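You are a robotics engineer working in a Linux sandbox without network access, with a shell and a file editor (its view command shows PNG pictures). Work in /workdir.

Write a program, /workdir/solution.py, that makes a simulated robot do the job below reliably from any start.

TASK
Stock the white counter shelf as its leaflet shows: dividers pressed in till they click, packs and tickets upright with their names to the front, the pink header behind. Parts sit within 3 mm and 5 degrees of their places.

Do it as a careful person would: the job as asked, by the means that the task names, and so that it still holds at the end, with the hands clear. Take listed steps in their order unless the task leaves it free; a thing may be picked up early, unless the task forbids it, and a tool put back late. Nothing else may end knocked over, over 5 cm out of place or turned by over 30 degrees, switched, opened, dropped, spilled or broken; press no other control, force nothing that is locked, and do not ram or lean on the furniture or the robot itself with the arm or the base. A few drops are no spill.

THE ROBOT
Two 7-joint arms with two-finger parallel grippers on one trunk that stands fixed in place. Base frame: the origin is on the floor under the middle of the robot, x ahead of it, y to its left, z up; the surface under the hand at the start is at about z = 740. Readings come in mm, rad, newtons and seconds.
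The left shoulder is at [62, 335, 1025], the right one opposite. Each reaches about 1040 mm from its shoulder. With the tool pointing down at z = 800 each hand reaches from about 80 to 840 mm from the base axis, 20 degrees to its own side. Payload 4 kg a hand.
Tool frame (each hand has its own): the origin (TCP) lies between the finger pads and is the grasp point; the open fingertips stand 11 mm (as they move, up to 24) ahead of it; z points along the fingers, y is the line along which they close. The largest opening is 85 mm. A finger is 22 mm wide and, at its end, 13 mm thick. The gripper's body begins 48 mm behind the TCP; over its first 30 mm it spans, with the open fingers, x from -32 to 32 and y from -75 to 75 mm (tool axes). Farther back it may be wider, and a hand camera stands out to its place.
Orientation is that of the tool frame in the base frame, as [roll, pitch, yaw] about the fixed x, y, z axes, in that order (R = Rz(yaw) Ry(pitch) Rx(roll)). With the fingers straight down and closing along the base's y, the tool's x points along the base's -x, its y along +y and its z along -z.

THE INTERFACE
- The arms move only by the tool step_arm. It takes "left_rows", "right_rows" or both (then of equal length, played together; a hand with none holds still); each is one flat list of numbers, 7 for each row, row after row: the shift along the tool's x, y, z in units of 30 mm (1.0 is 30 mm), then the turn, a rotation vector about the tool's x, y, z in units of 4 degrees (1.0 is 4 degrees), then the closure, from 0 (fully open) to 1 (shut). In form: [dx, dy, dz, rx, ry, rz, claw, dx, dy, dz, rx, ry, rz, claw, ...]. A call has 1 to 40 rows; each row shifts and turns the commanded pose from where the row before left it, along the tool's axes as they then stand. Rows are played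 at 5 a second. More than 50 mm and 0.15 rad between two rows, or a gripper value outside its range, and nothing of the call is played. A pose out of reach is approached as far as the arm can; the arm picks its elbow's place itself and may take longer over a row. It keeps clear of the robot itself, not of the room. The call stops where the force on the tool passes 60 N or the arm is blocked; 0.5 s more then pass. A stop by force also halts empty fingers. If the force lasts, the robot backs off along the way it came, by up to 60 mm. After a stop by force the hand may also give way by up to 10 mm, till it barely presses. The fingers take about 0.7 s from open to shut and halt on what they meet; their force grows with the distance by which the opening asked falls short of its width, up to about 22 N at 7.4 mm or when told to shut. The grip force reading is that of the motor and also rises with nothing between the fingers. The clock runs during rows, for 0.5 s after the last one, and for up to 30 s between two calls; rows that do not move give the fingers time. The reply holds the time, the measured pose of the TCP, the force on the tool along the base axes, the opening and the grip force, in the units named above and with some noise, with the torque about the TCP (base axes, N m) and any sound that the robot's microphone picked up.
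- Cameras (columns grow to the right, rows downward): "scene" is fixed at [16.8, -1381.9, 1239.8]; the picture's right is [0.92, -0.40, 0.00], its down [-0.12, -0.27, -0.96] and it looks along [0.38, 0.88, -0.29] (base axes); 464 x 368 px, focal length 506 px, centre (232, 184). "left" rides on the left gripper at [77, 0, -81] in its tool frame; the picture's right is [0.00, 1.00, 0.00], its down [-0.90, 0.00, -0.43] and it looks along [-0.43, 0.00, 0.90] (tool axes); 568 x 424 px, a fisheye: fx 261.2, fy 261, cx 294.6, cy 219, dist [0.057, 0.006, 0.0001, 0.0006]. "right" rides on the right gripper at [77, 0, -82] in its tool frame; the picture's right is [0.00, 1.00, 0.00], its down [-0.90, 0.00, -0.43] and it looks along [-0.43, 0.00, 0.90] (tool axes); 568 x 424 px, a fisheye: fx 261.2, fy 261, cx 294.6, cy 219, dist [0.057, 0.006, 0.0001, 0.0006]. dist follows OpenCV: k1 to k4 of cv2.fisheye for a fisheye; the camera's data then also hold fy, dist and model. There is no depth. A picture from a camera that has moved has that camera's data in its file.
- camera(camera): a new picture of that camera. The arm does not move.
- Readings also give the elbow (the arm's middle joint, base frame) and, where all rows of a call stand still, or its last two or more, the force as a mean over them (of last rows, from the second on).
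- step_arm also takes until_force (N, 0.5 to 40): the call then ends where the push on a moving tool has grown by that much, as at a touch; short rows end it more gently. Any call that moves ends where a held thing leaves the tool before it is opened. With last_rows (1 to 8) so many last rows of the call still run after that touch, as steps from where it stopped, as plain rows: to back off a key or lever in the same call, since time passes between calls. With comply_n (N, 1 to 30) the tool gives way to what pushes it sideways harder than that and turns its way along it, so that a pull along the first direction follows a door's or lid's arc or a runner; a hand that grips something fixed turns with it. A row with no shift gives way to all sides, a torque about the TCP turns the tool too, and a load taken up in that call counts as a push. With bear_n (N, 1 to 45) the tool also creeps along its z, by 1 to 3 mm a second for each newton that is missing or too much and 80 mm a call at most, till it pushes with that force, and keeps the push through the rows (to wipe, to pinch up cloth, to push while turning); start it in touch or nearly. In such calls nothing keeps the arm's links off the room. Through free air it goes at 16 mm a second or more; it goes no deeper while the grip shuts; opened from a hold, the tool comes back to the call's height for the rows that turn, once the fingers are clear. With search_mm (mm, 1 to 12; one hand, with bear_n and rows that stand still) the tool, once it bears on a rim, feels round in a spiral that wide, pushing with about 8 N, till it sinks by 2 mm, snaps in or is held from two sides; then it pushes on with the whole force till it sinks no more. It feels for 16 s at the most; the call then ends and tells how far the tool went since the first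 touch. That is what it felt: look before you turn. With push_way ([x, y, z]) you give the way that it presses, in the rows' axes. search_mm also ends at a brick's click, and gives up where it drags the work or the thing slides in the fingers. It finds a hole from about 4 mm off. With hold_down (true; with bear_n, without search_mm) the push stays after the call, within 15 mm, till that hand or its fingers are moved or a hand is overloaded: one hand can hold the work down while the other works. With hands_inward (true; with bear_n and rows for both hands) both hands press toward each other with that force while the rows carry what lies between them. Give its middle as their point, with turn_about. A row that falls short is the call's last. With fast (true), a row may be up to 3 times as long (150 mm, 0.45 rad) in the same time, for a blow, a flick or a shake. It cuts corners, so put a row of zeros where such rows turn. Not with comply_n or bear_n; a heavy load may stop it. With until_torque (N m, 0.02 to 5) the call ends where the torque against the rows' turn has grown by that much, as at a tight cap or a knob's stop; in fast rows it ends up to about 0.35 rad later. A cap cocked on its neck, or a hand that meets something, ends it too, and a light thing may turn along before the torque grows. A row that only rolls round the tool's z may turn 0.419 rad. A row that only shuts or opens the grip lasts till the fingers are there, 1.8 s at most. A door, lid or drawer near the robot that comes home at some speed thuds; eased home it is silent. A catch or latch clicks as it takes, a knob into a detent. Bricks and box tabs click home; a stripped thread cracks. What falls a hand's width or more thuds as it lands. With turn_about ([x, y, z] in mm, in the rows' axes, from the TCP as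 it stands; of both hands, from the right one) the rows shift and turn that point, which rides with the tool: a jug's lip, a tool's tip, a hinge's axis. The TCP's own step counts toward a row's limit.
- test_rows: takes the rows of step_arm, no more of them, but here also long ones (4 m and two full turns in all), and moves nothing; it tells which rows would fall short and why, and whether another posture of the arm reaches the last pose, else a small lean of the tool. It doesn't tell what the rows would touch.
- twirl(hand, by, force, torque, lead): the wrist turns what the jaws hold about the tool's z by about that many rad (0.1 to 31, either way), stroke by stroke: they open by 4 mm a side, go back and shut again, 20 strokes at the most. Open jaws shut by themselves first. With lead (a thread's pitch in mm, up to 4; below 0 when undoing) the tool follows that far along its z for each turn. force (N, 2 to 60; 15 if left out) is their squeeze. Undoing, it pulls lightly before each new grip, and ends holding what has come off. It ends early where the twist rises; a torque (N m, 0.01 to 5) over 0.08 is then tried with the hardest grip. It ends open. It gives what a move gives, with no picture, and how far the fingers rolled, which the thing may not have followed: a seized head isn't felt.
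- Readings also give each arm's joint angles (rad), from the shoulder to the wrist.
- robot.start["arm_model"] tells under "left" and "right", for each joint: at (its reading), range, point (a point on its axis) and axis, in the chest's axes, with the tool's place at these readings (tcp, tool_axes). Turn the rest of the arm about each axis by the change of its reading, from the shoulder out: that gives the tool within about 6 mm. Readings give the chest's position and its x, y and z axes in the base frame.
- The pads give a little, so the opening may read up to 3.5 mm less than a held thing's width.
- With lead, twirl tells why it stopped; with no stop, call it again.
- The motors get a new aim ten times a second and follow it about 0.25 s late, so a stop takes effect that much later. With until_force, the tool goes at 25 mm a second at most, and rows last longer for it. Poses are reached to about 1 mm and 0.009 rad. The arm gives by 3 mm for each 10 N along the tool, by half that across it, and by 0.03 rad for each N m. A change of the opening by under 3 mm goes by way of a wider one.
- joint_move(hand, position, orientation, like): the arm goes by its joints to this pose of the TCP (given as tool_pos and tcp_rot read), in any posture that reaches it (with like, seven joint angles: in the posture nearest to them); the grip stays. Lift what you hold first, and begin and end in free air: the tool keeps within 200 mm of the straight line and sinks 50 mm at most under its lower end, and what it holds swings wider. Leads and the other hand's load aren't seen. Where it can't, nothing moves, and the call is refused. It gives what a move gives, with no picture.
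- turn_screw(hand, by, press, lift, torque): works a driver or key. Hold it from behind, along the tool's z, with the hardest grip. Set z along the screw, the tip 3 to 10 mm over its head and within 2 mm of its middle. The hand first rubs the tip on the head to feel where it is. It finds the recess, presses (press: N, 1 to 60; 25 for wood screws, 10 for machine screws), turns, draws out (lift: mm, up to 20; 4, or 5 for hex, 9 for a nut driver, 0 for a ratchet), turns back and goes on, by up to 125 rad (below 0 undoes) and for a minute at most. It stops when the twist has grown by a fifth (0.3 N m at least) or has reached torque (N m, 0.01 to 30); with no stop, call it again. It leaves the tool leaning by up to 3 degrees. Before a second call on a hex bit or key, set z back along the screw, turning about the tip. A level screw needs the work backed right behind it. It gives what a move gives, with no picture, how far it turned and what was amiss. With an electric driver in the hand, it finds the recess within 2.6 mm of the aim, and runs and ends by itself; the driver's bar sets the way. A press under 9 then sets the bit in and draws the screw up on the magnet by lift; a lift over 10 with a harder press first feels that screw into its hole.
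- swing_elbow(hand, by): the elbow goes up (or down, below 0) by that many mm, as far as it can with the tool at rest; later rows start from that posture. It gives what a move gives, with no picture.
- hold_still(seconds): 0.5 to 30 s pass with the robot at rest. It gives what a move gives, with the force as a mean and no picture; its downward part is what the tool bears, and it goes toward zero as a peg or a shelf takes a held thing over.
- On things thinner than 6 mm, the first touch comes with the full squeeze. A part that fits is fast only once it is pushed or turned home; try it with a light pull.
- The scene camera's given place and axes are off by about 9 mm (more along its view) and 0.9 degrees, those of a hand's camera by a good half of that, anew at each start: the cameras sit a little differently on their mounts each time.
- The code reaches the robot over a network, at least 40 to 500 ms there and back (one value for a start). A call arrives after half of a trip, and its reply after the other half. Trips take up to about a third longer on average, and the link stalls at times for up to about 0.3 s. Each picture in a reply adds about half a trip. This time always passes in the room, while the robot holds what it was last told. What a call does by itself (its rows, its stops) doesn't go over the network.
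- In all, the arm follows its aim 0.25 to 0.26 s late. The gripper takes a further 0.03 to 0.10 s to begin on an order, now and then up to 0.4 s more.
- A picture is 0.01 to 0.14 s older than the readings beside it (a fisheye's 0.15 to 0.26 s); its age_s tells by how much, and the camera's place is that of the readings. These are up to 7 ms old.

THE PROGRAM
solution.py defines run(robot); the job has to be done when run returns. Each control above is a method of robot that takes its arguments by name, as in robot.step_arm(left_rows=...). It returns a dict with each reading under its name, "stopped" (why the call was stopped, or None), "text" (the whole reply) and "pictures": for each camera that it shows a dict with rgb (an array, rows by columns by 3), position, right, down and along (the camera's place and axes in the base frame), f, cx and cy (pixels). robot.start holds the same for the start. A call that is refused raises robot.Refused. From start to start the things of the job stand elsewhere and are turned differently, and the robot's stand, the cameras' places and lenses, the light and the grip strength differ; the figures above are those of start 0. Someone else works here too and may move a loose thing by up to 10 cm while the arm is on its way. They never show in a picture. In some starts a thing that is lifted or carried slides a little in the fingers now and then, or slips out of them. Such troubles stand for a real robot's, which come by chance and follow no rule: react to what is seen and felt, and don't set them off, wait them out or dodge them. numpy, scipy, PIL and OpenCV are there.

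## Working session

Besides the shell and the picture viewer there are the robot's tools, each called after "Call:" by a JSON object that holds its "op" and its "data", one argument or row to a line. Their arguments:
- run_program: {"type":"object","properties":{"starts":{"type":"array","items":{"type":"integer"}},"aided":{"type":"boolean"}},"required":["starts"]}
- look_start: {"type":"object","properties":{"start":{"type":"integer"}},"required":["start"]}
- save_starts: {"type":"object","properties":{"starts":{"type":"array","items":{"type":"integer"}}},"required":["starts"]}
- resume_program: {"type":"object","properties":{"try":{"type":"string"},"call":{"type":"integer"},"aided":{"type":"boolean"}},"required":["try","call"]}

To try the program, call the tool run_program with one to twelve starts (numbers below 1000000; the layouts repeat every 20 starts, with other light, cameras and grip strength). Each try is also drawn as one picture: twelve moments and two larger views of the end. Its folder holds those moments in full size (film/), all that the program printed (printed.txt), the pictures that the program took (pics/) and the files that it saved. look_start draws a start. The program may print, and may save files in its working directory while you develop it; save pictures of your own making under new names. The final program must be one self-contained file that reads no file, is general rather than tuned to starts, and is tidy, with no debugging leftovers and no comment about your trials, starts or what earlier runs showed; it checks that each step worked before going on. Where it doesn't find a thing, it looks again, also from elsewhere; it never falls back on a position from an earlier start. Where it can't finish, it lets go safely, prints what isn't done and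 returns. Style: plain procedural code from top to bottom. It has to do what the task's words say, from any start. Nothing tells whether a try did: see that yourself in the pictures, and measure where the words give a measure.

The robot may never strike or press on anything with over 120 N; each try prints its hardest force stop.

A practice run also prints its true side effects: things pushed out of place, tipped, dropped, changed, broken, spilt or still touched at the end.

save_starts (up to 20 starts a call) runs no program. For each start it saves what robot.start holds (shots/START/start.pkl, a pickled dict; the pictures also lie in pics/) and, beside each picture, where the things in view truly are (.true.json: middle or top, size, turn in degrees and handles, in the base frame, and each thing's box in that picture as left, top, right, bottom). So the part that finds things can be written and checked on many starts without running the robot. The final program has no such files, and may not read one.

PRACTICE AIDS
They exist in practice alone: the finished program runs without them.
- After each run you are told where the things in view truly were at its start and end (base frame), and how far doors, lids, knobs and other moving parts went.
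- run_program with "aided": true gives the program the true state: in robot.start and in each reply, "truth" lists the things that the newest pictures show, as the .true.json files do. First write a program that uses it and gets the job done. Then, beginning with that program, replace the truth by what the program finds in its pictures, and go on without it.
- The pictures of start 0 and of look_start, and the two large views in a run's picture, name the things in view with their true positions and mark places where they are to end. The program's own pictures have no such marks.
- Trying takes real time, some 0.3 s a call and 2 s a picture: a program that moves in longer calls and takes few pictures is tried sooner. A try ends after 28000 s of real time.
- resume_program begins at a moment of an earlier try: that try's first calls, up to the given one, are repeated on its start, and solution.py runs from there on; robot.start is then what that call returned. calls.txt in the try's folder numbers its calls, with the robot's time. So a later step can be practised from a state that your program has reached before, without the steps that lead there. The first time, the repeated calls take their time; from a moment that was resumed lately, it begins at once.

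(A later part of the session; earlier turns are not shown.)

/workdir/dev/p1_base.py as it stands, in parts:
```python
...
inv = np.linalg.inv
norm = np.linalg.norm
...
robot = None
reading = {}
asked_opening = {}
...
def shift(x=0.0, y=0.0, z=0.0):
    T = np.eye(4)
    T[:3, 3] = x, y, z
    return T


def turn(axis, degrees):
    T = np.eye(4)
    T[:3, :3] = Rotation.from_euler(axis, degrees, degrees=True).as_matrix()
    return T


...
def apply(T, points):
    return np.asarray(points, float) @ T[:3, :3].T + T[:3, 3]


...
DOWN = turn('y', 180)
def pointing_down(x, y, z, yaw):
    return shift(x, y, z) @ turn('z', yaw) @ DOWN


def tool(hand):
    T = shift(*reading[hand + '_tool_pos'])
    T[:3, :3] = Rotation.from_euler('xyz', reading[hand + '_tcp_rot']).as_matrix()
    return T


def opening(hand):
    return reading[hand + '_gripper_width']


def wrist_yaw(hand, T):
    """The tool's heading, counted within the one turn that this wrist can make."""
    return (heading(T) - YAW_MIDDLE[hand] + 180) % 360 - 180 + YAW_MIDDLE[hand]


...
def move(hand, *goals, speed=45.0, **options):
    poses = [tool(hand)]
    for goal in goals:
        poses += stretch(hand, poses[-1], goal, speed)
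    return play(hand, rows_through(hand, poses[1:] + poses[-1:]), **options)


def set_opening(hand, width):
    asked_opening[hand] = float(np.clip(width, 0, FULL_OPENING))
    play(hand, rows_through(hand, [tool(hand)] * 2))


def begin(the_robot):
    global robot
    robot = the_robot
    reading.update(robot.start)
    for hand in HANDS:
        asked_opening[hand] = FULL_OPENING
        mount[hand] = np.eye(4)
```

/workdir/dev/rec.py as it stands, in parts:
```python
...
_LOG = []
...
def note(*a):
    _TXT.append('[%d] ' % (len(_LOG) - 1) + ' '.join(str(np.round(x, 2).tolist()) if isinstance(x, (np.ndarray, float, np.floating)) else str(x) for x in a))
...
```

View /workdir/view/a.png

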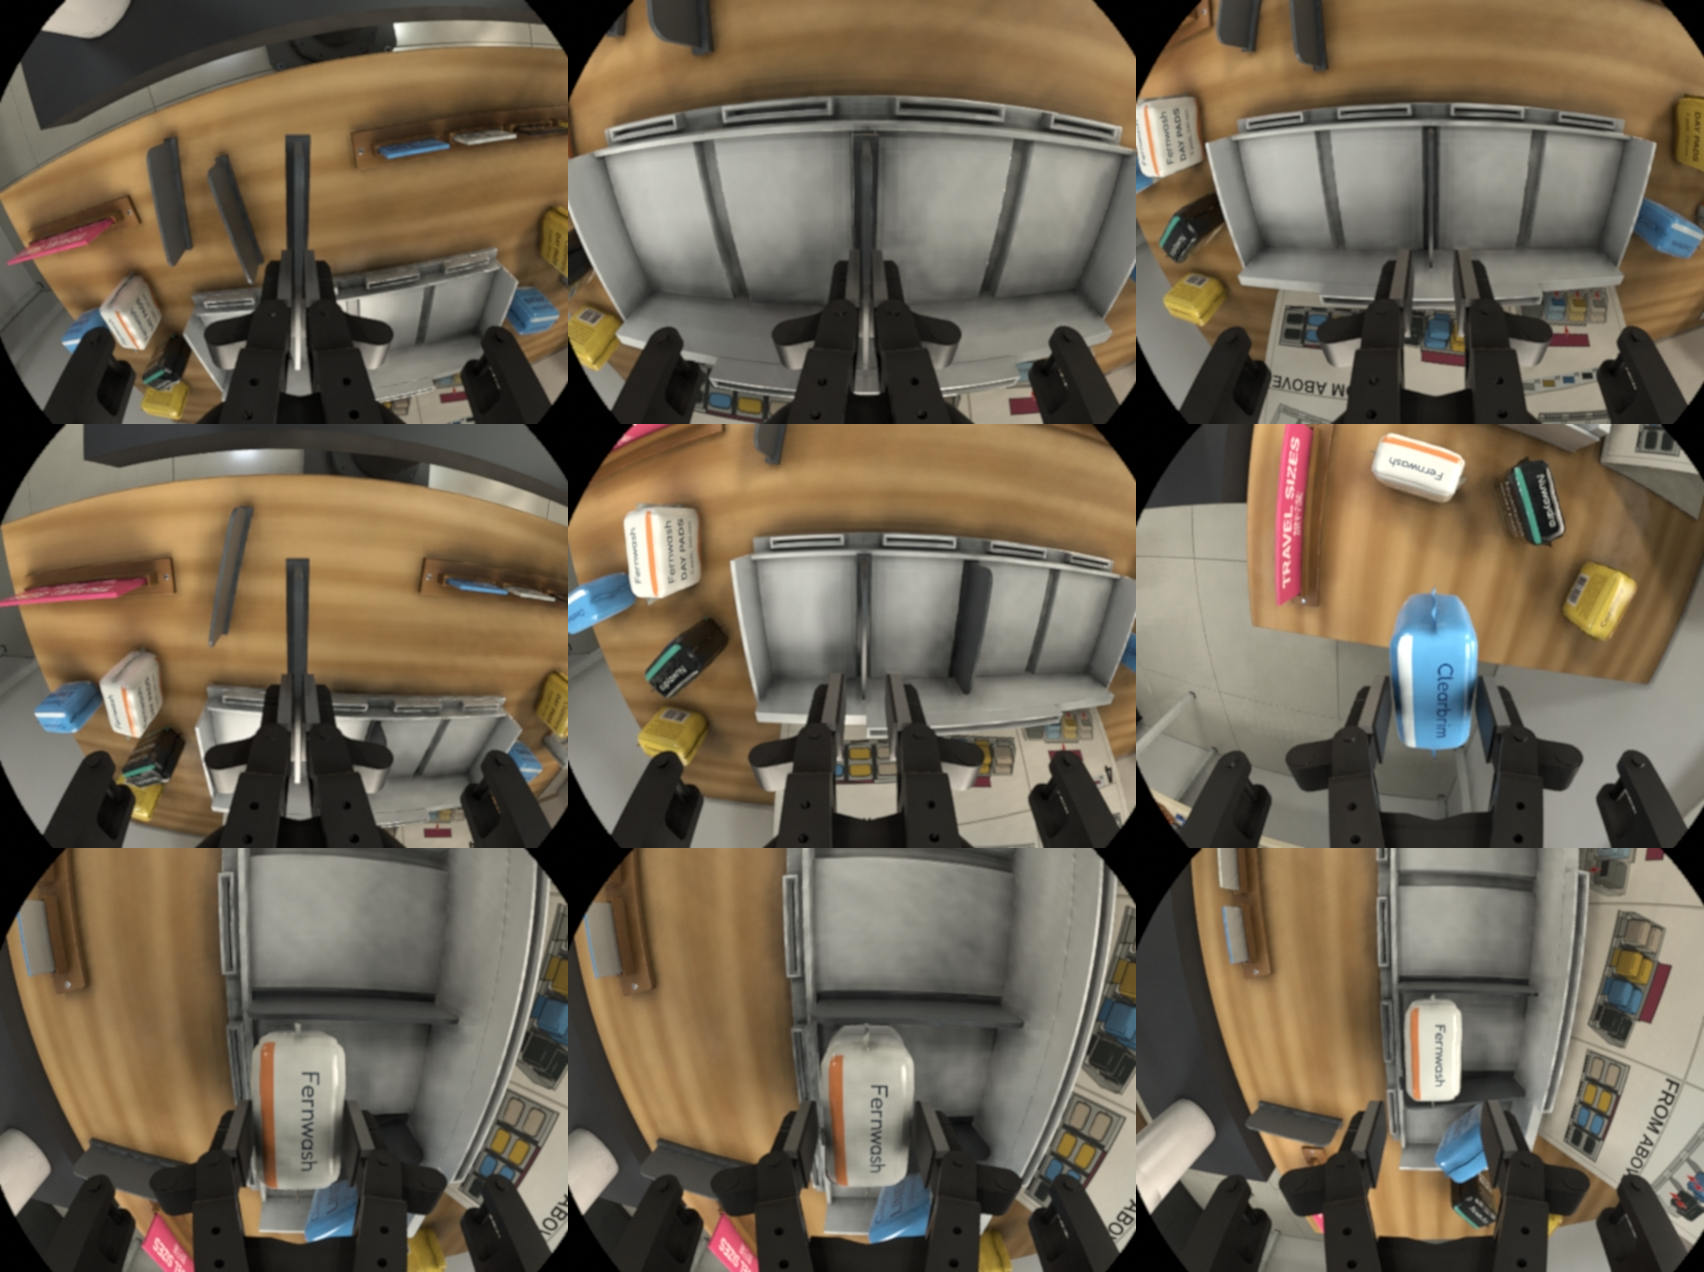

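```bash
cd /workdir; cat > dev/x7.py <<'E'
def run(r):
    begin(r); h='right'
    T=r.start['truth']
    def pose(t,z=None): return shift(t['centre'][0],t['centre'][1],t['foot_top_z'][0])@turn('z',t['yaw'])
    move('left',pointing_down(330,430,1020,45))
    sh=[t for t in T if 'shelf' in t['name']][0]['centre']
    todo=[t for t in T if 'divider' in t['name']]+[t for t in T if 'pack' in t['name'] and t['centre'][1]<-250]+[t for t in T if 'ticket' in t['name'] and t['centre'][1]<100][:2]+[t for t in T if 'header' in t['name']]
    k=0
    for t in todo:
        n=t['name']
        if 'divider' in n: g,w=shift(0,0,48)@turn('z',-90)@DOWN,24
        elif 'pack' in n: g,w=shift(0,0,(78,66)[k%2])@DOWN,62; k+=1
        elif 'ticket' in n: g,w=shift(0,0,36)@turn('z',90)@DOWN,64
        else: g,w=shift(0,0,56)@DOWN,24
        G=pose(t)@g
        if not -250<wrist_yaw(h,G)<5: g=g@turn('z',180); G=pose(t)@g
        asked_opening[h]=w
        move(h,shift(z=130)@G); robot.camera(camera=h)
        c=[q for q in _LOG[-1][2]['truth'] if q['name']==n]
        if not c: continue
        t2=min(c,key=lambda q:norm(np.subtract(q['centre'],t['centre'])))
        if norm(np.subtract(t2['centre'],t['centre']))>2: note('MOVED',t,t2)
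        if t2['tilt']>2: continue
        G=pose(t2)@g
        move(h,shift(z=130)@G,G); set_opening(h,0); note('PICK',n,np.round(g[2,3]),opening(h))
        def st(tag):
            c=[q for q in reading['truth'] if q['name']==n]
            if not c: return
            q=min(c,key=lambda q:norm(np.subtract(q['centre'],tool(h)[:3,3])))
            p=apply(inv(tool(h)),q['centre']); note('  ',tag,reading['t'],np.round(p,1),q['tilt'],round(opening(h),1))
        st('grip')
        A=shift(z=130)@G; B=A.copy(); B[:2,3]=(t2['centre'][0]+30,t2['centre'][1]*0.3-60)
        ok=True
        for tag,P in (('lift',A),('carry',B),('wait',B),('back',A),('down',shift(z=14)@G)):
            ok=move(h,P); st(tag)
            if not ok: break
        if ok: move(h,G,speed=3,until_force=3); set_opening(h,w); move(h,A)
E
cat dev/p1_base.py dev/x7.py dev/rec.py > solution.py
```

```text
(no output)
```

Call:
{"op": "run_program", "data": {
  "starts": [0,1,2,3,4,5,6,7,8,9,10,11],
  "aided": true
}}

```text
start 0: the program ran to its end; ended at 241 s after 109 calls; force stops 0; side effects: none; picture: runs/011_start0/film.png
truly, at the start (base frame, mm): counter shelf middle [505.0, -152.0, 785.0], turned -93.0 degrees; white travel pack middle [542.0, 261.0, 776.0], turned -68.0 degrees; white travel pack middle [412.0, -422.0, 776.0], turned 171.0 degrees; white lane ticket middle [287.0, -2.0, 766.0], turned -90.0 degrees; yellow travel pack middle [634.0, -508.0, 776.0], turned 81.0 degrees; yellow travel pack middle [440.0, 152.0, 776.0], turned 13.0 degrees; yellow lane ticket middle [287.0, 148.0, 766.0], turned -90.0 degrees; blue travel pack middle [447.0, -547.0, 776.0], turned -80.0 degrees; blue travel pack middle [552.0, 118.0, 776.0], turned -108.0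 degrees; blue lane ticket middle [287.0, -77.0, 766.0], turned -90.0 degrees; black travel pack middle [444.0, 268.0, 776.0], turned 85.0 degrees; black travel pack middle [521.0, -431.0, 776.0], turned -60.0 degrees; black lane ticket middle [287.0, 73.0, 766.0], turned -90.0 degrees; pink header board middle [292.0, -475.0, 779.0], turned -90.0 degrees; lane divider middle [307.0, -185.0, 766.0], turned -103.0 degrees; lane divider middle [325.0, -245.0, 766.0], turned -89.0 degrees
truly, at the end (base frame, mm): counter shelf middle [505.0, -152.0, 785.0], turned -93.0 degrees; white travel pack middle [542.0, 261.0, 776.0], turned -68.0 degrees; white travel pack middle [412.0, -422.0, 776.0], turned 171.0 degrees; white lane ticket middle [287.0, -2.0, 766.0], turned -90.0 degrees; yellow travel pack middle [635.0, -507.0, 776.0], turned 81.0 degrees; yellow travel pack middle [440.0, 152.0, 776.0], turned 13.0 degrees; yellow lane ticket middle [287.0, 148.0, 766.0], turned -90.0 degrees; blue travel pack middle [447.0, -550.0, 776.0], turned -80.0 degrees; blue travel pack middle [552.0, 118.0, 776.0], turned -108.0 degrees; blue lane ticket middle [287.0, -78.0, 766.0], turned -90.0 degrees; black travel pack middle [444.0, 268.0, 776.0], turned 85.0 degrees; black travel pack middle [521.0, -431.0, 776.0], turned -60.0 degrees; black lane ticket middle [287.0, 73.0, 766.0], turned -90.0 degrees; pink header board middle [292.0, -476.0, 779.0], turned -90.0 degrees; lane divider middle [308.0, -185.0, 766.0], turned -103.0 degrees; lane divider middle [323.0, -245.0, 766.0], turned -89.0 degrees

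start 1: the program ran to its end; ended at 247 s after 109 calls; force stops 0; side effects: none; picture: runs/011_start1/film.png
truly, at the start (base frame, mm): counter shelf middle [503.0, -94.0, 785.0], turned -90.0 degrees; white travel pack middle [621.0, 264.0, 776.0], turned -115.0 degrees; white travel pack middle [394.0, -350.0, 776.0], turned -96.0 degrees; white lane ticket middle [287.0, 48.0, 766.0], turned -90.0 degrees; yellow travel pack middle [617.0, -472.0, 776.0], turned -109.0 degrees; yellow travel pack middle [364.0, 120.0, 776.0], turned -100.0 degrees; yellow lane ticket middle [287.0, 198.0, 766.0], turned -90.0 degrees; blue travel pack middle [531.0, -500.0, 776.0], turned -87.0 degrees; blue travel pack middle [522.0, 168.0, 776.0], turned -87.0 degrees; blue lane ticket middle [287.0, -27.0, 766.0], turned -90.0 degrees; black travel pack middle [444.0, 289.0, 776.0], turned 139.0 degrees; black travel pack middle [529.0, -371.0, 776.0], turned -90.0 degrees; black lane ticket middle [287.0, 123.0, 766.0], turned -90.0 degrees; pink header board middle [292.0, -425.0, 779.0], turned -90.0 degrees; lane divider middle [306.0, -114.0, 766.0], turned -66.0 degrees; lane divider middle [312.0, -197.0, 766.0], turned -101.0 degrees
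truly, at the end (base frame, mm): counter shelf middle [503.0, -94.0, 785.0], turned -90.0 degrees; white travel pack middle [621.0, 264.0, 776.0], turned -115.0 degrees; white travel pack middle [393.0, -352.0, 776.0], turned -96.0 degrees; white lane ticket middle [287.0, 48.0, 766.0], turned -90.0 degrees; yellow travel pack middle [678.0, -504.0, 762.0], turned -111.0 degrees; yellow travel pack middle [364.0, 120.0, 776.0], turned -100.0 degrees; yellow lane ticket middle [287.0, 198.0, 766.0], turned -90.0 degrees; blue travel pack middle [532.0, -501.0, 776.0], turned -87.0 degrees; blue travel pack middle [522.0, 168.0, 776.0], turned -87.0 degrees; blue lane ticket middle [287.0, -28.0, 766.0], turned -91.0 degrees; black travel pack middle [444.0, 289.0, 776.0], turned 139.0 degrees; black travel pack middle [528.0, -371.0, 776.0], turned -90.0 degrees; black lane ticket middle [287.0, 123.0, 766.0], turned -90.0 degrees; pink header board middle [292.0, -425.0, 779.0], turned -90.0 degrees; lane divider middle [306.0, -114.0, 766.0], turned -66.0 degrees; lane divider middle [313.0, -198.0, 766.0], turned -101.0 degrees

start 2: the program ran to its end; ended at 248 s after 109 calls; force stops 1, the hardest at 60 N; side effects: none; picture: runs/011_start2/film.png
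truly, at the start (base frame, mm): counter shelf middle [497.0, -57.0, 785.0], turned -82.0 degrees; white travel pack middle [630.0, 287.0, 776.0], turned -151.0 degrees; white travel pack middle [414.0, -338.0, 776.0], turned -90.0 degrees; white lane ticket middle [287.0, 98.0, 766.0], turned -90.0 degrees; yellow travel pack middle [565.0, -460.0, 776.0], turned 3.0 degrees; yellow travel pack middle [421.0, 239.0, 776.0], turned 44.0 degrees; yellow lane ticket middle [287.0, 248.0, 766.0], turned -90.0 degrees; blue travel pack middle [435.0, -452.0, 776.0], turned 20.0 degrees; blue travel pack middle [536.0, 217.0, 776.0], turned -100.0 degrees; blue lane ticket middle [287.0, 23.0, 766.0], turned -90.0 degrees; black travel pack middle [385.0, 355.0, 776.0], turned -124.0 degrees; black travel pack middle [575.0, -364.0, 776.0], turned -66.0 degrees; black lane ticket middle [287.0, 173.0, 766.0], turned -90.0 degrees; pink header board middle [292.0, -375.0, 779.0], turned -90.0 degrees; lane divider middle [294.0, -80.0, 766.0], turned -117.0 degrees; lane divider middle [303.0, -149.0, 766.0], turned -88.0 degrees
truly, at the end (base frame, mm): counter shelf middle [497.0, -57.0, 785.0], turned -82.0 degrees; white travel pack middle [630.0, 287.0, 776.0], turned -151.0 degrees; white travel pack middle [414.0, -338.0, 776.0], turned -90.0 degrees; white lane ticket middle [287.0, 98.0, 766.0], turned -90.0 degrees; yellow travel pack middle [565.0, -460.0, 776.0], turned 3.0 degrees; yellow travel pack middle [421.0, 239.0, 776.0], turned 44.0 degrees; yellow lane ticket middle [287.0, 248.0, 766.0], turned -90.0 degrees; blue travel pack middle [435.0, -452.0, 776.0], turned 20.0 degrees; blue travel pack middle [536.0, 217.0, 776.0], turned -100.0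 degrees; blue lane ticket middle [287.0, 23.0, 766.0], turned -90.0 degrees; black travel pack middle [385.0, 355.0, 776.0], turned -124.0 degrees; black travel pack middle [572.0, -332.0, 776.0], turned -67.0 degrees; black lane ticket middle [287.0, 173.0, 766.0], turned -90.0 degrees; pink header board middle [292.0, -375.0, 779.0], turned -90.0 degrees; lane divider middle [295.0, -80.0, 766.0], turned -117.0 degrees; lane divider middle [303.0, -149.0, 766.0], turned -88.0 degrees

start 3: the program ran to its end; ended at 246 s after 109 calls; force stops 0; side effects: none; picture: runs/011_start3/film.png
truly, at the start (base frame, mm): counter shelf middle [574.0, -143.0, 785.0], turned -89.0 degrees; white travel pack middle [681.0, 212.0, 776.0], turned -87.0 degrees; white travel pack middle [480.0, -413.0, 776.0], turned -105.0 degrees; white lane ticket middle [337.0, -2.0, 766.0], turned -90.0 degrees; yellow travel pack middle [701.0, -479.0, 776.0], turned 79.0 degrees; yellow travel pack middle [399.0, 118.0, 776.0], turned -88.0 degrees; yellow lane ticket middle [337.0, 148.0, 766.0], turned -90.0 degrees; blue travel pack middle [600.0, -523.0, 776.0], turned -94.0 degrees; blue travel pack middle [531.0, 148.0, 776.0], turned -58.0 degrees; blue lane ticket middle [337.0, -77.0, 766.0], turned -90.0 degrees; black travel pack middle [475.0, 278.0, 776.0], turned -134.0 degrees; black travel pack middle [623.0, -405.0, 776.0], turned 104.0 degrees; black lane ticket middle [337.0, 73.0, 766.0], turned -90.0 degrees; pink header board middle [342.0, -475.0, 779.0], turned -90.0 degrees; lane divider middle [353.0, -184.0, 766.0], turned -92.0 degrees; lane divider middle [402.0, -254.0, 766.0], turned -101.0 degrees
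truly, at the end (base frame, mm): counter shelf middle [574.0, -143.0, 785.0], turned -89.0 degrees; white travel pack middle [681.0, 212.0, 776.0], turned -87.0 degrees; white travel pack middle [480.0, -413.0, 776.0], turned -105.0 degrees; white lane ticket middle [337.0, -2.0, 766.0], turned -90.0 degrees; yellow travel pack middle [702.0, -479.0, 776.0], turned 79.0 degrees; yellow travel pack middle [399.0, 118.0, 776.0], turned -88.0 degrees; yellow lane ticket middle [337.0, 148.0, 766.0], turned -90.0 degrees; blue travel pack middle [600.0, -524.0, 776.0], turned -94.0 degrees; blue travel pack middle [531.0, 148.0, 776.0], turned -58.0 degrees; blue lane ticket middle [337.0, -78.0, 766.0], turned -90.0 degrees; black travel pack middle [475.0, 278.0, 776.0], turned -134.0 degrees; black travel pack middle [624.0, -405.0, 776.0], turned 104.0 degrees; black lane ticket middle [337.0, 73.0, 766.0], turned -90.0 degrees; pink header board middle [342.0, -476.0, 779.0], turned -90.0 degrees; lane divider middle [352.0, -184.0, 766.0], turned -92.0 degrees; lane divider middle [401.0, -254.0, 766.0], turned -101.0 degrees

start 4: the program ran to its end; ended at 259 s after 109 calls; force stops 0; side effects: none; picture: runs/011_start4/film.png
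truly, at the start (base frame, mm): counter shelf middle [568.0, -91.0, 785.0], turned -90.0 degrees; white travel pack middle [640.0, 285.0, 776.0], turned -116.0 degrees; white travel pack middle [497.0, -373.0, 776.0], turned -134.0 degrees; white lane ticket middle [387.0, 48.0, 766.0], turned -90.0 degrees; yellow travel pack middle [648.0, -470.0, 776.0], turned 73.0 degrees; yellow travel pack middle [479.0, 175.0, 776.0], turned 145.0 degrees; yellow lane ticket middle [387.0, 198.0, 766.0], turned -90.0 degrees; blue travel pack middle [536.0, -483.0, 776.0], turned 18.0 degrees; blue travel pack middle [644.0, 167.0, 776.0], turned -97.0 degrees; blue lane ticket middle [387.0, -27.0, 766.0], turned -90.0 degrees; black travel pack middle [544.0, 311.0, 776.0], turned 65.0 degrees; black travel pack middle [627.0, -351.0, 776.0], turned -68.0 degrees; black lane ticket middle [387.0, 123.0, 766.0], turned -90.0 degrees; pink header board middle [392.0, -425.0, 779.0], turned -90.0 degrees; lane divider middle [382.0, -100.0, 766.0], turned -80.0 degrees; lane divider middle [393.0, -218.0, 766.0], turned -91.0 degrees
truly, at the end (base frame, mm): counter shelf middle [568.0, -91.0, 785.0], turned -90.0 degrees; white travel pack middle [640.0, 285.0, 776.0], turned -116.0 degrees; white travel pack middle [497.0, -373.0, 776.0], turned -134.0 degrees; white lane ticket middle [387.0, 48.0, 766.0], turned -90.0 degrees; yellow travel pack middle [648.0, -469.0, 776.0], turned 73.0 degrees; yellow travel pack middle [479.0, 175.0, 776.0], turned 145.0 degrees; yellow lane ticket middle [387.0, 198.0, 766.0], turned -90.0 degrees; blue travel pack middle [537.0, -483.0, 776.0], turned 18.0 degrees; blue travel pack middle [644.0, 167.0, 776.0], turned -97.0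 degrees; blue lane ticket middle [387.0, -27.0, 766.0], turned -90.0 degrees; black travel pack middle [544.0, 311.0, 776.0], turned 65.0 degrees; black travel pack middle [627.0, -352.0, 776.0], turned -68.0 degrees; black lane ticket middle [387.0, 123.0, 766.0], turned -90.0 degrees; pink header board middle [392.0, -426.0, 779.0], turned -90.0 degrees; lane divider middle [382.0, -100.0, 766.0], turned -80.0 degrees; lane divider middle [394.0, -218.0, 766.0], turned -91.0 degrees

start 5: the program ran to its end; ended at 246 s after 109 calls; force stops 0; side effects: none; picture: runs/011_start5/film.png
truly, at the start (base frame, mm): counter shelf middle [589.0, -113.0, 785.0], turned -88.0 degrees; white travel pack middle [656.0, 323.0, 776.0], turned -101.0 degrees; white travel pack middle [515.0, -385.0, 776.0], turned -116.0 degrees; white lane ticket middle [387.0, 48.0, 766.0], turned -90.0 degrees; yellow travel pack middle [625.0, -417.0, 776.0], turned 84.0 degrees; yellow travel pack middle [530.0, 180.0, 776.0], turned -84.0 degrees; yellow lane ticket middle [387.0, 198.0, 766.0], turned -90.0 degrees; blue travel pack middle [519.0, -493.0, 776.0], turned 164.0 degrees; blue travel pack middle [680.0, 202.0, 776.0], turned -114.0 degrees; blue lane ticket middle [387.0, -27.0, 766.0], turned -90.0 degrees; black travel pack middle [450.0, 307.0, 776.0], turned -152.0 degrees; black travel pack middle [717.0, -404.0, 776.0], turned -65.0 degrees; black lane ticket middle [387.0, 123.0, 766.0], turned -90.0 degrees; pink header board middle [392.0, -425.0, 779.0], turned -90.0 degrees; lane divider middle [394.0, -163.0, 766.0], turned -85.0 degrees; lane divider middle [425.0, -207.0, 766.0], turned -96.0 degrees
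truly, at the end (base frame, mm): counter shelf middle [589.0, -113.0, 785.0], turned -88.0 degrees; white travel pack middle [656.0, 323.0, 776.0], turned -101.0 degrees; white travel pack middle [557.0, -420.0, 762.0], turned -110.0 degrees; white lane ticket middle [357.0, 51.0, 746.0], turned -90.0 degrees; yellow travel pack middle [626.0, -414.0, 776.0], turned 83.0 degrees; yellow travel pack middle [530.0, 180.0, 776.0], turned -84.0 degrees; yellow lane ticket middle [387.0, 198.0, 766.0], turned -90.0 degrees; blue travel pack middle [520.0, -494.0, 776.0], turned 164.0 degrees; blue travel pack middle [680.0, 202.0, 776.0], turned -114.0 degrees; blue lane ticket middle [387.0, -30.0, 772.0], turned -90.0 degrees; black travel pack middle [450.0, 307.0, 776.0], turned -152.0 degrees; black travel pack middle [719.0, -406.0, 776.0], turned -65.0 degrees; black lane ticket middle [387.0, 123.0, 766.0], turned -90.0 degrees; pink header board middle [392.0, -426.0, 779.0], turned -90.0 degrees; lane divider middle [393.0, -163.0, 766.0], turned -85.0 degrees; lane divider middle [425.0, -206.0, 766.0], turned -96.0 degrees

start 6: the program ran to its end; ended at 241 s after 109 calls; force stops 0; side effects: none; picture: runs/011_start6/film.png
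truly, at the start (base frame, mm): counter shelf middle [610.0, -97.0, 785.0], turned -88.0 degrees; white travel pack middle [678.0, 326.0, 776.0], turned -116.0 degrees; white travel pack middle [501.0, -383.0, 776.0], turned -39.0 degrees; white lane ticket middle [387.0, 48.0, 766.0], turned -90.0 degrees; yellow travel pack middle [684.0, -509.0, 776.0], turned 77.0 degrees; yellow travel pack middle [527.0, 187.0, 776.0], turned -65.0 degrees; yellow lane ticket middle [387.0, 198.0, 766.0], turned -90.0 degrees; blue travel pack middle [567.0, -516.0, 776.0], turned -91.0 degrees; blue travel pack middle [615.0, 198.0, 776.0], turned -94.0 degrees; blue lane ticket middle [387.0, -27.0, 766.0], turned -90.0 degrees; black travel pack middle [547.0, 313.0, 776.0], turned 115.0 degrees; black travel pack middle [625.0, -373.0, 776.0], turned -70.0 degrees; black lane ticket middle [387.0, 123.0, 766.0], turned -90.0 degrees; pink header board middle [392.0, -425.0, 779.0], turned -90.0 degrees; lane divider middle [439.0, -128.0, 766.0], turned -110.0 degrees; lane divider middle [446.0, -190.0, 766.0], turned -102.0 degrees
truly, at the end (base frame, mm): counter shelf middle [610.0, -97.0, 785.0], turned -88.0 degrees; white travel pack middle [678.0, 326.0, 776.0], turned -116.0 degrees; white travel pack middle [501.0, -384.0, 776.0], turned -39.0 degrees; white lane ticket middle [387.0, 48.0, 766.0], turned -89.0 degrees; yellow travel pack middle [684.0, -510.0, 776.0], turned 77.0 degrees; yellow travel pack middle [527.0, 187.0, 776.0], turned -65.0 degrees; yellow lane ticket middle [387.0, 198.0, 766.0], turned -90.0 degrees; blue travel pack middle [567.0, -516.0, 776.0], turned -91.0 degrees; blue travel pack middle [615.0, 198.0, 776.0], turned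 -94.0 degrees; blue lane ticket middle [415.0, -24.0, 747.0], turned -90.0 degrees; black travel pack middle [547.0, 313.0, 776.0], turned 115.0 degrees; black travel pack middle [625.0, -373.0, 776.0], turned -70.0 degrees; black lane ticket middle [387.0, 123.0, 766.0], turned -90.0 degrees; pink header board middle [392.0, -417.0, 787.0], turned -90.0 degrees; lane divider middle [440.0, -128.0, 766.0], turned -110.0 degrees; lane divider middle [447.0, -190.0, 766.0], turned -102.0 degrees

start 7: the program ran to its end; ended at 261 s after 109 calls; force stops 0; side effects: none; picture: runs/011_start7/film.png
truly, at the start (base frame, mm): counter shelf middle [481.0, -108.0, 785.0], turned -90.0 degrees; white travel pack middle [639.0, 264.0, 776.0], turned -108.0 degrees; white travel pack middle [397.0, -395.0, 776.0], turned 141.0 degrees; white lane ticket middle [287.0, 47.0, 766.0], turned -90.0 degrees; yellow travel pack middle [549.0, -498.0, 776.0], turned 98.0 degrees; yellow travel pack middle [355.0, 163.0, 776.0], turned 92.0 degrees; yellow lane ticket middle [287.0, 198.0, 766.0], turned -90.0 degrees; blue travel pack middle [430.0, -511.0, 776.0], turned 72.0 degrees; blue travel pack middle [540.0, 195.0, 776.0], turned -72.0 degrees; blue lane ticket middle [287.0, -27.0, 766.0], turned -90.0 degrees; black travel pack middle [453.0, 275.0, 776.0], turned 91.0 degrees; black travel pack middle [593.0, -382.0, 776.0], turned -115.0 degrees; black lane ticket middle [287.0, 123.0, 766.0], turned -90.0 degrees; pink header board middle [292.0, -425.0, 779.0], turned -90.0 degrees; lane divider middle [287.0, -133.0, 766.0], turned -101.0 degrees; lane divider middle [307.0, -188.0, 766.0], turned -78.0 degrees
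truly, at the end (base frame, mm): counter shelf middle [481.0, -108.0, 785.0], turned -90.0 degrees; white travel pack middle [639.0, 264.0, 776.0], turned -108.0 degrees; white travel pack middle [396.0, -394.0, 776.0], turned 141.0 degrees; white lane ticket middle [287.0, 48.0, 766.0], turned -90.0 degrees; yellow travel pack middle [550.0, -497.0, 776.0], turned 98.0 degrees; yellow travel pack middle [355.0, 163.0, 776.0], turned 92.0 degrees; yellow lane ticket middle [287.0, 198.0, 766.0], turned -90.0 degrees; blue travel pack middle [429.0, -512.0, 776.0], turned 72.0 degrees; blue travel pack middle [540.0, 195.0, 776.0], turned -72.0 degrees; blue lane ticket middle [287.0, -28.0, 766.0], turned -90.0 degrees; black travel pack middle [453.0, 275.0, 776.0], turned 91.0 degrees; black travel pack middle [593.0, -383.0, 776.0], turned -115.0 degrees; black lane ticket middle [287.0, 123.0, 766.0], turned -90.0 degrees; pink header board middle [292.0, -426.0, 779.0], turned -90.0 degrees; lane divider middle [286.0, -133.0, 766.0], turned -101.0 degrees; lane divider middle [307.0, -188.0, 766.0], turned -78.0 degrees

start 8: the program ran to its end; ended at 217 s after 89 calls; force stops 0; side effects: none; picture: runs/011_start8/film.png
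truly, at the start (base frame, mm): counter shelf middle [560.0, -108.0, 785.0], turned -93.0 degrees; white travel pack middle [601.0, 321.0, 776.0], turned -124.0 degrees; white travel pack middle [484.0, -373.0, 776.0], turned -82.0 degrees; white lane ticket middle [337.0, 48.0, 766.0], turned -90.0 degrees; yellow travel pack middle [605.0, -502.0, 776.0], turned 59.0 degrees; yellow travel pack middle [476.0, 155.0, 776.0], turned 162.0 degrees; yellow lane ticket middle [337.0, 198.0, 766.0], turned -90.0 degrees; blue travel pack middle [444.0, -467.0, 776.0], turned 165.0 degrees; blue travel pack middle [589.0, 200.0, 776.0], turned 87.0 degrees; blue lane ticket middle [337.0, -27.0, 766.0], turned -90.0 degrees; black travel pack middle [442.0, 309.0, 776.0], turned 101.0 degrees; black travel pack middle [613.0, -370.0, 776.0], turned -89.0 degrees; black lane ticket middle [337.0, 123.0, 766.0], turned -90.0 degrees; pink header board middle [342.0, -425.0, 779.0], turned -90.0 degrees; lane divider middle [366.0, -96.0, 766.0], turned -79.0 degrees; lane divider middle [363.0, -154.0, 766.0], turned -99.0 degrees
truly, at the end (base frame, mm): counter shelf middle [560.0, -108.0, 785.0], turned -93.0 degrees; white travel pack middle [601.0, 321.0, 776.0], turned -124.0 degrees; white travel pack middle [484.0, -371.0, 776.0], turned -82.0 degrees; white lane ticket middle [337.0, 48.0, 766.0], turned -90.0 degrees; yellow travel pack middle [607.0, -504.0, 776.0], turned 59.0 degrees; yellow travel pack middle [476.0, 155.0, 776.0], turned 162.0 degrees; yellow lane ticket middle [337.0, 198.0, 766.0], turned -90.0 degrees; blue travel pack middle [407.0, -420.0, 762.0], turned -176.0 degrees; blue travel pack middle [589.0, 200.0, 776.0], turned 87.0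 degrees; blue lane ticket middle [366.0, -27.0, 746.0], turned -90.0 degrees; black travel pack middle [442.0, 309.0, 776.0], turned 101.0 degrees; black travel pack middle [613.0, -371.0, 776.0], turned -89.0 degrees; black lane ticket middle [337.0, 123.0, 766.0], turned -90.0 degrees; pink header board middle [342.0, -423.0, 779.0], turned -90.0 degrees; lane divider middle [365.0, -96.0, 766.0], turned -79.0 degrees; lane divider middle [359.0, -183.0, 748.0], turned -100.0 degrees

start 9: the program ran to its end; ended at 243 s after 122 calls; force stops 0; side effects: none; picture: runs/011_start9/film.png
truly, at the start (base frame, mm): counter shelf middle [491.0, -150.0, 785.0], turned -94.0 degrees; white travel pack middle [616.0, 258.0, 776.0], turned -68.0 degrees; white travel pack middle [389.0, -416.0, 776.0], turned -133.0 degrees; white lane ticket middle [287.0, -2.0, 766.0], turned -90.0 degrees; yellow travel pack middle [660.0, -554.0, 776.0], turned 81.0 degrees; yellow travel pack middle [387.0, 113.0, 776.0], turned -103.0 degrees; yellow lane ticket middle [287.0, 148.0, 766.0], turned -90.0 degrees; blue travel pack middle [371.0, -535.0, 776.0], turned -87.0 degrees; blue travel pack middle [622.0, 119.0, 776.0], turned -102.0 degrees; blue lane ticket middle [287.0, -77.0, 766.0], turned -90.0 degrees; black travel pack middle [453.0, 280.0, 776.0], turned 91.0 degrees; black travel pack middle [518.0, -418.0, 776.0], turned 90.0 degrees; black lane ticket middle [287.0, 73.0, 766.0], turned -90.0 degrees; pink header board middle [292.0, -475.0, 779.0], turned -90.0 degrees; lane divider middle [315.0, -199.0, 766.0], turned -103.0 degrees; lane divider middle [314.0, -260.0, 766.0], turned -89.0 degrees
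truly, at the end (base frame, mm): counter shelf middle [491.0, -150.0, 785.0], turned -94.0 degrees; white travel pack middle [616.0, 258.0, 776.0], turned -68.0 degrees; white travel pack middle [389.0, -416.0, 776.0], turned -133.0 degrees; white lane ticket middle [287.0, -2.0, 766.0], turned -90.0 degrees; yellow travel pack middle [660.0, -554.0, 776.0], turned 81.0 degrees; yellow travel pack middle [387.0, 113.0, 776.0], turned -103.0 degrees; yellow lane ticket middle [287.0, 148.0, 766.0], turned -90.0 degrees; blue travel pack middle [370.0, -533.0, 776.0], turned -87.0 degrees; blue travel pack middle [622.0, 119.0, 776.0], turned -102.0 degrees; blue lane ticket middle [287.0, -78.0, 766.0], turned -90.0 degrees; black travel pack middle [453.0, 280.0, 776.0], turned 91.0 degrees; black travel pack middle [518.0, -418.0, 776.0], turned 90.0 degrees; black lane ticket middle [287.0, 73.0, 766.0], turned -90.0 degrees; pink header board middle [293.0, -475.0, 779.0], turned -90.0 degrees; lane divider middle [315.0, -199.0, 766.0], turned -103.0 degrees; lane divider middle [314.0, -260.0, 766.0], turned -89.0 degrees

start 10: the program ran to its end; ended at 221 s after 102 calls; force stops 0; side effects: none; picture: runs/011_start10/film.png
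truly, at the start (base frame, mm): counter shelf middle [494.0, -97.0, 785.0], turned -88.0 degrees; white travel pack middle [548.0, 295.0, 776.0], turned 4.0 degrees; white travel pack middle [452.0, -363.0, 776.0], turned -98.0 degrees; white lane ticket middle [287.0, 47.0, 766.0], turned -90.0 degrees; yellow travel pack middle [514.0, -494.0, 776.0], turned -123.0 degrees; yellow travel pack middle [454.0, 169.0, 776.0], turned -76.0 degrees; yellow lane ticket middle [287.0, 198.0, 766.0], turned -90.0 degrees; blue travel pack middle [372.0, -454.0, 776.0], turned -80.0 degrees; blue travel pack middle [557.0, 165.0, 776.0], turned -116.0 degrees; blue lane ticket middle [287.0, -27.0, 766.0], turned -90.0 degrees; black travel pack middle [384.0, 296.0, 776.0], turned 25.0 degrees; black travel pack middle [543.0, -369.0, 776.0], turned -33.0 degrees; black lane ticket middle [287.0, 123.0, 766.0], turned -90.0 degrees; pink header board middle [292.0, -425.0, 779.0], turned -90.0 degrees; lane divider middle [291.0, -133.0, 766.0], turned -90.0 degrees; lane divider middle [292.0, -212.0, 766.0], turned -86.0 degrees
truly, at the end (base frame, mm): counter shelf middle [494.0, -97.0, 785.0], turned -88.0 degrees; white travel pack middle [548.0, 295.0, 776.0], turned 4.0 degrees; white travel pack middle [454.0, -362.0, 776.0], turned -98.0 degrees; white lane ticket middle [314.0, 42.0, 747.0], turned -91.0 degrees; yellow travel pack middle [515.0, -493.0, 776.0], turned -123.0 degrees; yellow travel pack middle [454.0, 169.0, 776.0], turned -76.0 degrees; yellow lane ticket middle [287.0, 198.0, 766.0], turned -90.0 degrees; blue travel pack middle [372.0, -453.0, 776.0], turned -80.0 degrees; blue travel pack middle [557.0, 165.0, 776.0], turned -116.0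 degrees; blue lane ticket middle [287.0, -27.0, 766.0], turned -90.0 degrees; black travel pack middle [384.0, 296.0, 776.0], turned 25.0 degrees; black travel pack middle [543.0, -370.0, 776.0], turned -33.0 degrees; black lane ticket middle [287.0, 123.0, 766.0], turned -90.0 degrees; pink header board middle [292.0, -425.0, 779.0], turned -90.0 degrees; lane divider middle [291.0, -135.0, 766.0], turned -90.0 degrees; lane divider middle [293.0, -212.0, 766.0], turned -86.0 degrees

start 11: the program ran to its end; ended at 241 s after 121 calls; force stops 0; side effects: none; picture: runs/011_start11/film.png
truly, at the start (base frame, mm): counter shelf middle [506.0, -199.0, 785.0], turned -90.0 degrees; white travel pack middle [615.0, 172.0, 776.0], turned -58.0 degrees; white travel pack middle [386.0, -471.0, 776.0], turned -70.0 degrees; white lane ticket middle [287.0, -52.0, 766.0], turned -90.0 degrees; yellow travel pack middle [642.0, -522.0, 776.0], turned -133.0 degrees; yellow travel pack middle [377.0, 22.0, 776.0], turned -80.0 degrees; yellow lane ticket middle [287.0, 98.0, 766.0], turned -90.0 degrees; blue travel pack middle [499.0, -581.0, 776.0], turned -86.0 degrees; blue travel pack middle [509.0, 109.0, 776.0], turned 136.0 degrees; blue lane ticket middle [287.0, -127.0, 766.0], turned -90.0 degrees; black travel pack middle [406.0, 169.0, 776.0], turned 86.0 degrees; black travel pack middle [530.0, -483.0, 776.0], turned -166.0 degrees; black lane ticket middle [287.0, 23.0, 766.0], turned -90.0 degrees; pink header board middle [292.0, -525.0, 779.0], turned -90.0 degrees; lane divider middle [342.0, -206.0, 766.0], turned -76.0 degrees; lane divider middle [286.0, -287.0, 766.0], turned -70.0 degrees
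truly, at the end (base frame, mm): counter shelf middle [506.0, -199.0, 785.0], turned -90.0 degrees; white travel pack middle [615.0, 172.0, 776.0], turned -58.0 degrees; white travel pack middle [387.0, -469.0, 776.0], turned -70.0 degrees; white lane ticket middle [287.0, -52.0, 766.0], turned -90.0 degrees; yellow travel pack middle [642.0, -522.0, 776.0], turned -133.0 degrees; yellow travel pack middle [377.0, 22.0, 776.0], turned -80.0 degrees; yellow lane ticket middle [287.0, 98.0, 766.0], turned -90.0 degrees; blue travel pack middle [499.0, -581.0, 776.0], turned -86.0 degrees; blue travel pack middle [509.0, 109.0, 776.0], turned 136.0 degrees; blue lane ticket middle [287.0, -127.0, 766.0], turned -90.0 degrees; black travel pack middle [406.0, 169.0, 776.0], turned 86.0 degrees; black travel pack middle [530.0, -483.0, 776.0], turned -166.0 degrees; black lane ticket middle [287.0, 23.0, 766.0], turned -90.0 degrees; pink header board middle [293.0, -525.0, 779.0], turned -90.0 degrees; lane divider middle [342.0, -206.0, 766.0], turned -76.0 degrees; lane divider middle [286.0, -287.0, 766.0], turned -70.0 degrees
```

```bash
cd /workdir; python - <<'E'
import re,ast,numpy as np
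for s in range(12):
    print('start',s)
    cur=None;prev=None
    for l in open(f'runs/011_start{s}/notes.txt'):
        if 'PICK' in l: cur=' '.join(l.split()[2:]);prev=None
        elif re.search(r'\] +(grip|lift|carry|wait|back|down) ',l):
            m=re.search(r'(\w+) ([\d.]+) (\[.*\]) (\S+) (\S+)',l[l.index(']')+1:]);p=np.array(ast.literal_eval(m[3]));t=float(m[4])
            if prev is not None and (np.linalg.norm(p-prev[0])>1.9 or abs(t-prev[1])>1.5): print('   ',cur,'|',m[1],m[2],(p-prev[0]).round(1),'tilt',prev[1],t,'open',m[5])
            prev=p,t
        elif 'MOVED' in l or 'thud' in l or 'left the' in l or 'limit' in l: print('   ',cur,'|',l.strip()[:230])
E
```

```text
start 0
start 1
    yellow travel pack 66.0 0.1 | lift 96.0 [  0.7  -0.4 128.4] tilt 90.0 90.0 open 0.1
    yellow travel pack 66.0 0.1 | carry 99.5 [-267.7   60.7    0. ] tilt 90.0 90.0 open 0.1
    yellow travel pack 66.0 0.1 | back 104.2 [266.1 -59.5   1. ] tilt 90.0 90.0 open 0.1
    yellow travel pack 66.0 0.1 | down 106.9 [  -2.5    0.9 -117.5] tilt 90.0 90.0 open 0.1
start 2
    blue travel pack 78.0 43.8 | [65]    >> stopped in row 2 (right hand): the force on the tool passed its limit at 60 N (the readings are from after the stop); the commanded pose is now the measured one []
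    black travel pack 66.0 0.0 | lift 154.1 [-3.5  8.9 99.5] tilt 0.0 0.0 open 0.0
    black travel pack 66.0 0.0 | carry 157.1 [-164.5 -105.3    1.7] tilt 0.0 0.0 open 0.0
    black travel pack 66.0 0.0 | back 161.4 [165.3 107.    0.3] tilt 0.0 0.0 open 0.0
    black travel pack 66.0 0.0 | down 164.0 [  -1.5    0.4 -101.6] tilt 0.0 0.0 open 0.0
start 3
    white travel pack 78.0 43.6 | carry 73.4 [-0.2 -0.4  5.5] tilt 0.0 1.0 open 43.6
    yellow travel pack 66.0 43.2 | lift 96.8 [-0.5 -0.3  3.1] tilt 0.0 0.0 open 43.2
    pink header board 56.0 4.0 | back 238.0 [0.  0.8 5.5] tilt 1.0 0.0 open 4.0
start 4
    black travel pack 66.0 43.4 | lift 158.5 [-0.2 -0.2  5.6] tilt 0.0 0.0 open 43.4
start 5
    white travel pack 78.0 0.0 | lift 68.2 [  1.5  -0.6 130.1] tilt 90.0 90.0 open 0.0
    white travel pack 78.0 0.0 | carry 71.3 [-203.3   65.4    0. ] tilt 90.0 90.0 open 0.0
    white travel pack 78.0 0.0 | wait 72.5 [ 1.6  0.1 -1.3] tilt 90.0 90.0 open 0.0
    white travel pack 78.0 0.0 | back 75.5 [ 2.011e+02 -6.500e+01  1.000e-01] tilt 90.0 90.0 open 0.0
    white travel pack 78.0 0.0 | down 78.2 [  -0.4    0.9 -115.3] tilt 90.0 90.0 open 0.0
start 6
start 7
start 8
    lane divider 48.0 3.3 | [6]    >> stopped in row 8 (right hand): the held thing left the tool; the commanded pose is now the measured one []
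    lane divider 48.0 3.3 | lift 17.6 [ -0.7  -0.3 121.9] tilt 0.0 0.0 open 0.0
    lane divider 48.0 3.3 | [11]    >> None ['heard: thud']
    lane divider 48.0 3.3 | lift 28.2 [  0.2  14.7 132.4] tilt 0.0 33.0 open 0.0
    lane divider 48.0 3.3 | [12]    >> stopped in row 1 (right hand): the held thing left the tool; the commanded pose is now the measured one []
    lane divider 48.0 3.3 | carry 29.2 [ -8.5 -72.6  -2.3] tilt 33.0 0.0 open 0.0
    yellow travel pack 66.0 43.0 | [29]    >> stopped in row 10 (right hand): the held thing left the tool; the commanded pose is now the measured one ['heard: thud']
    yellow travel pack 66.0 43.0 | lift 70.5 [ -0.6   2.7 130.4] tilt 0.0 0.0 open 0.4
    blue travel pack 78.0 24.6 | lift 87.0 [ -6.5 -10.2 145.6] tilt 35.0 90.0 open 24.6
    blue travel pack 78.0 24.6 | carry 90.5 [ 41.2 265.    0.9] tilt 90.0 90.0 open 24.6
    blue travel pack 78.0 24.6 | wait 91.8 [-0.1  1.9 -2.1] tilt 90.0 90.0 open 24.6
    blue travel pack 78.0 24.6 | back 95.4 [ -42.7 -267.3    3.3] tilt 90.0 90.0 open 24.6
    blue travel pack 78.0 24.6 | down 98.2 [   3.     0.  -117.7] tilt 90.0 90.0 open 24.6
    white lane ticket 36.0 56.2 | down 157.3 [ 3.6 -1.2 23.5] tilt 0.0 0.0 open 0.0
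start 9
    lane divider 48.0 0.1 | lift 10.7 [-2.3 -0.2 -2.4] tilt 0.0 0.0 open 0.1
    lane divider 48.0 0.1 | wait 12.7 [-1.9  1.2 -1.6] tilt 0.0 0.0 open 0.1
    lane divider 48.0 0.1 | back 13.9 [-0.5  1.2 -2.3] tilt 0.0 0.0 open 0.1
    lane divider 48.0 0.1 | down 14.9 [-1.6  1.2 -2.4] tilt 0.0 0.0 open 0.1
    white travel pack 78.0 0.0 | lift 106.4 [ 1.2 -0.6  2.6] tilt 0.0 0.0 open 0.0
    white travel pack 78.0 0.0 | back 108.9 [ 0.4 -1.7  2.6] tilt 0.0 0.0 open 0.0
    yellow travel pack 66.0 0.0 | lift 118.6 [-1.8 -3.9  0.1] tilt 0.0 0.0 open 0.0
    yellow travel pack 66.0 0.0 | wait 120.3 [-2.4 -1.   0.9] tilt 0.0 0.0 open 0.0
    yellow travel pack 66.0 0.0 | back 121.3 [-3.9 -3.9  2.6] tilt 0.0 0.0 open 0.0
    yellow travel pack 66.0 0.0 | down 122.4 [-1.5 -5.9 -1.2] tilt 0.0 0.0 open 0.0
    black travel pack 66.0 0.1 | carry 160.8 [-5.4 -1.2 -0.1] tilt 0.0 0.0 open 0.1
    black travel pack 66.0 0.1 | wait 161.8 [-5.1 -0.5 -0.1] tilt 0.0 0.0 open 0.1
    black travel pack 66.0 0.1 | back 162.8 [-1.7 -2.4 -0.9] tilt 0.0 0.0 open 0.1
    black travel pack 66.0 0.1 | down 163.8 [-1.  -1.2 -3.7] tilt 0.0 0.0 open 0.1
start 10
    lane divider 48.0 3.2 | [6]    >> stopped in row 8 (right hand): the held thing left the tool; the commanded pose is now the measured one []
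    lane divider 48.0 3.2 | lift 16.2 [  0.9   1.1 122.2] tilt 0.0 0.0 open 0.0
    lane divider 48.0 2.9 | [15]    >> None ['heard: thud']
    lane divider 48.0 2.9 | down 34.6 [-1.6  1.3 26. ] tilt 0.0 1.0 open 0.1
    white lane ticket 36.0 55.8 | down 166.2 [0.3 0.4 2.3] tilt 0.0 0.0 open 55.8
start 11
    lane divider 48.0 0.0 | lift 10.7 [-0.3 -0.4 -3.1] tilt 0.0 0.0 open 0.0
    lane divider 48.0 0.0 | carry 11.7 [-3.9  1.  -1. ] tilt 0.0 0.0 open 0.0
    lane divider 48.0 0.0 | wait 12.7 [-3.6  1.  -1. ] tilt 0.0 0.0 open 0.0
    lane divider 48.0 0.0 | back 13.7 [-0.8  2.  -1.6] tilt 0.0 0.0 open 0.0
    lane divider 48.0 0.0 | down 14.8 [-1.8 -0.6 -2.7] tilt 0.0 0.0 open 0.0
    yellow travel pack 66.0 0.1 | carry 113.3 [-1.7  0.2 -0.9] tilt 0.0 0.0 open 0.1
    yellow travel pack 66.0 0.1 | wait 114.1 [ 0.1 -1.7  1.2] tilt 0.0 0.0 open 0.1
    yellow travel pack 66.0 0.1 | down 115.8 [ 3.1  0.3 -1. ] tilt 0.0 0.0 open 0.1
    blue travel pack 78.0 0.0 | lift 126.7 [13.4 -4.   1.1] tilt 0.0 0.0 open 0.0
    blue travel pack 78.0 0.0 | carry 127.7 [-8.3 -0.8  0. ] tilt 0.0 0.0 open 0.0
    blue travel pack 78.0 0.0 | wait 128.8 [-6.2 -1.   0. ] tilt 0.0 0.0 open 0.0
    blue travel pack 78.0 0.0 | back 130.0 [14.4 -3.1  0.8] tilt 0.0 0.0 open 0.0
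    blue travel pack 78.0 0.0 | down 131.5 [ 23.5  -5.4 -41.9] tilt 0.0 0.0 open 0.0
    black travel pack 66.0 0.2 | carry 142.2 [-3.2  0.3  1.8] tilt 0.0 0.0 open 0.2
    black travel pack 66.0 0.2 | wait 143.1 [-2.2  0.6 -0.1] tilt 0.0 0.0 open 0.2
    yellow lane ticket 36.0 0.0 | carry 203.8 [ 31.8 100.6   1.7] tilt 0.0 0.0 open 0.0
    yellow lane ticket 36.0 0.0 | wait 205.0 [-1.1 -1.1 -2.1] tilt 0.0 0.0 open 0.0
    yellow lane ticket 36.0 0.0 | back 206.8 [-20.5 -94.8   1.9] tilt 0.0 0.0 open 0.0
    yellow lane ticket 36.0 0.0 | down 208.0 [ -2.2  -3.5 -17.1] tilt 0.0 0.0 open 0.0
```

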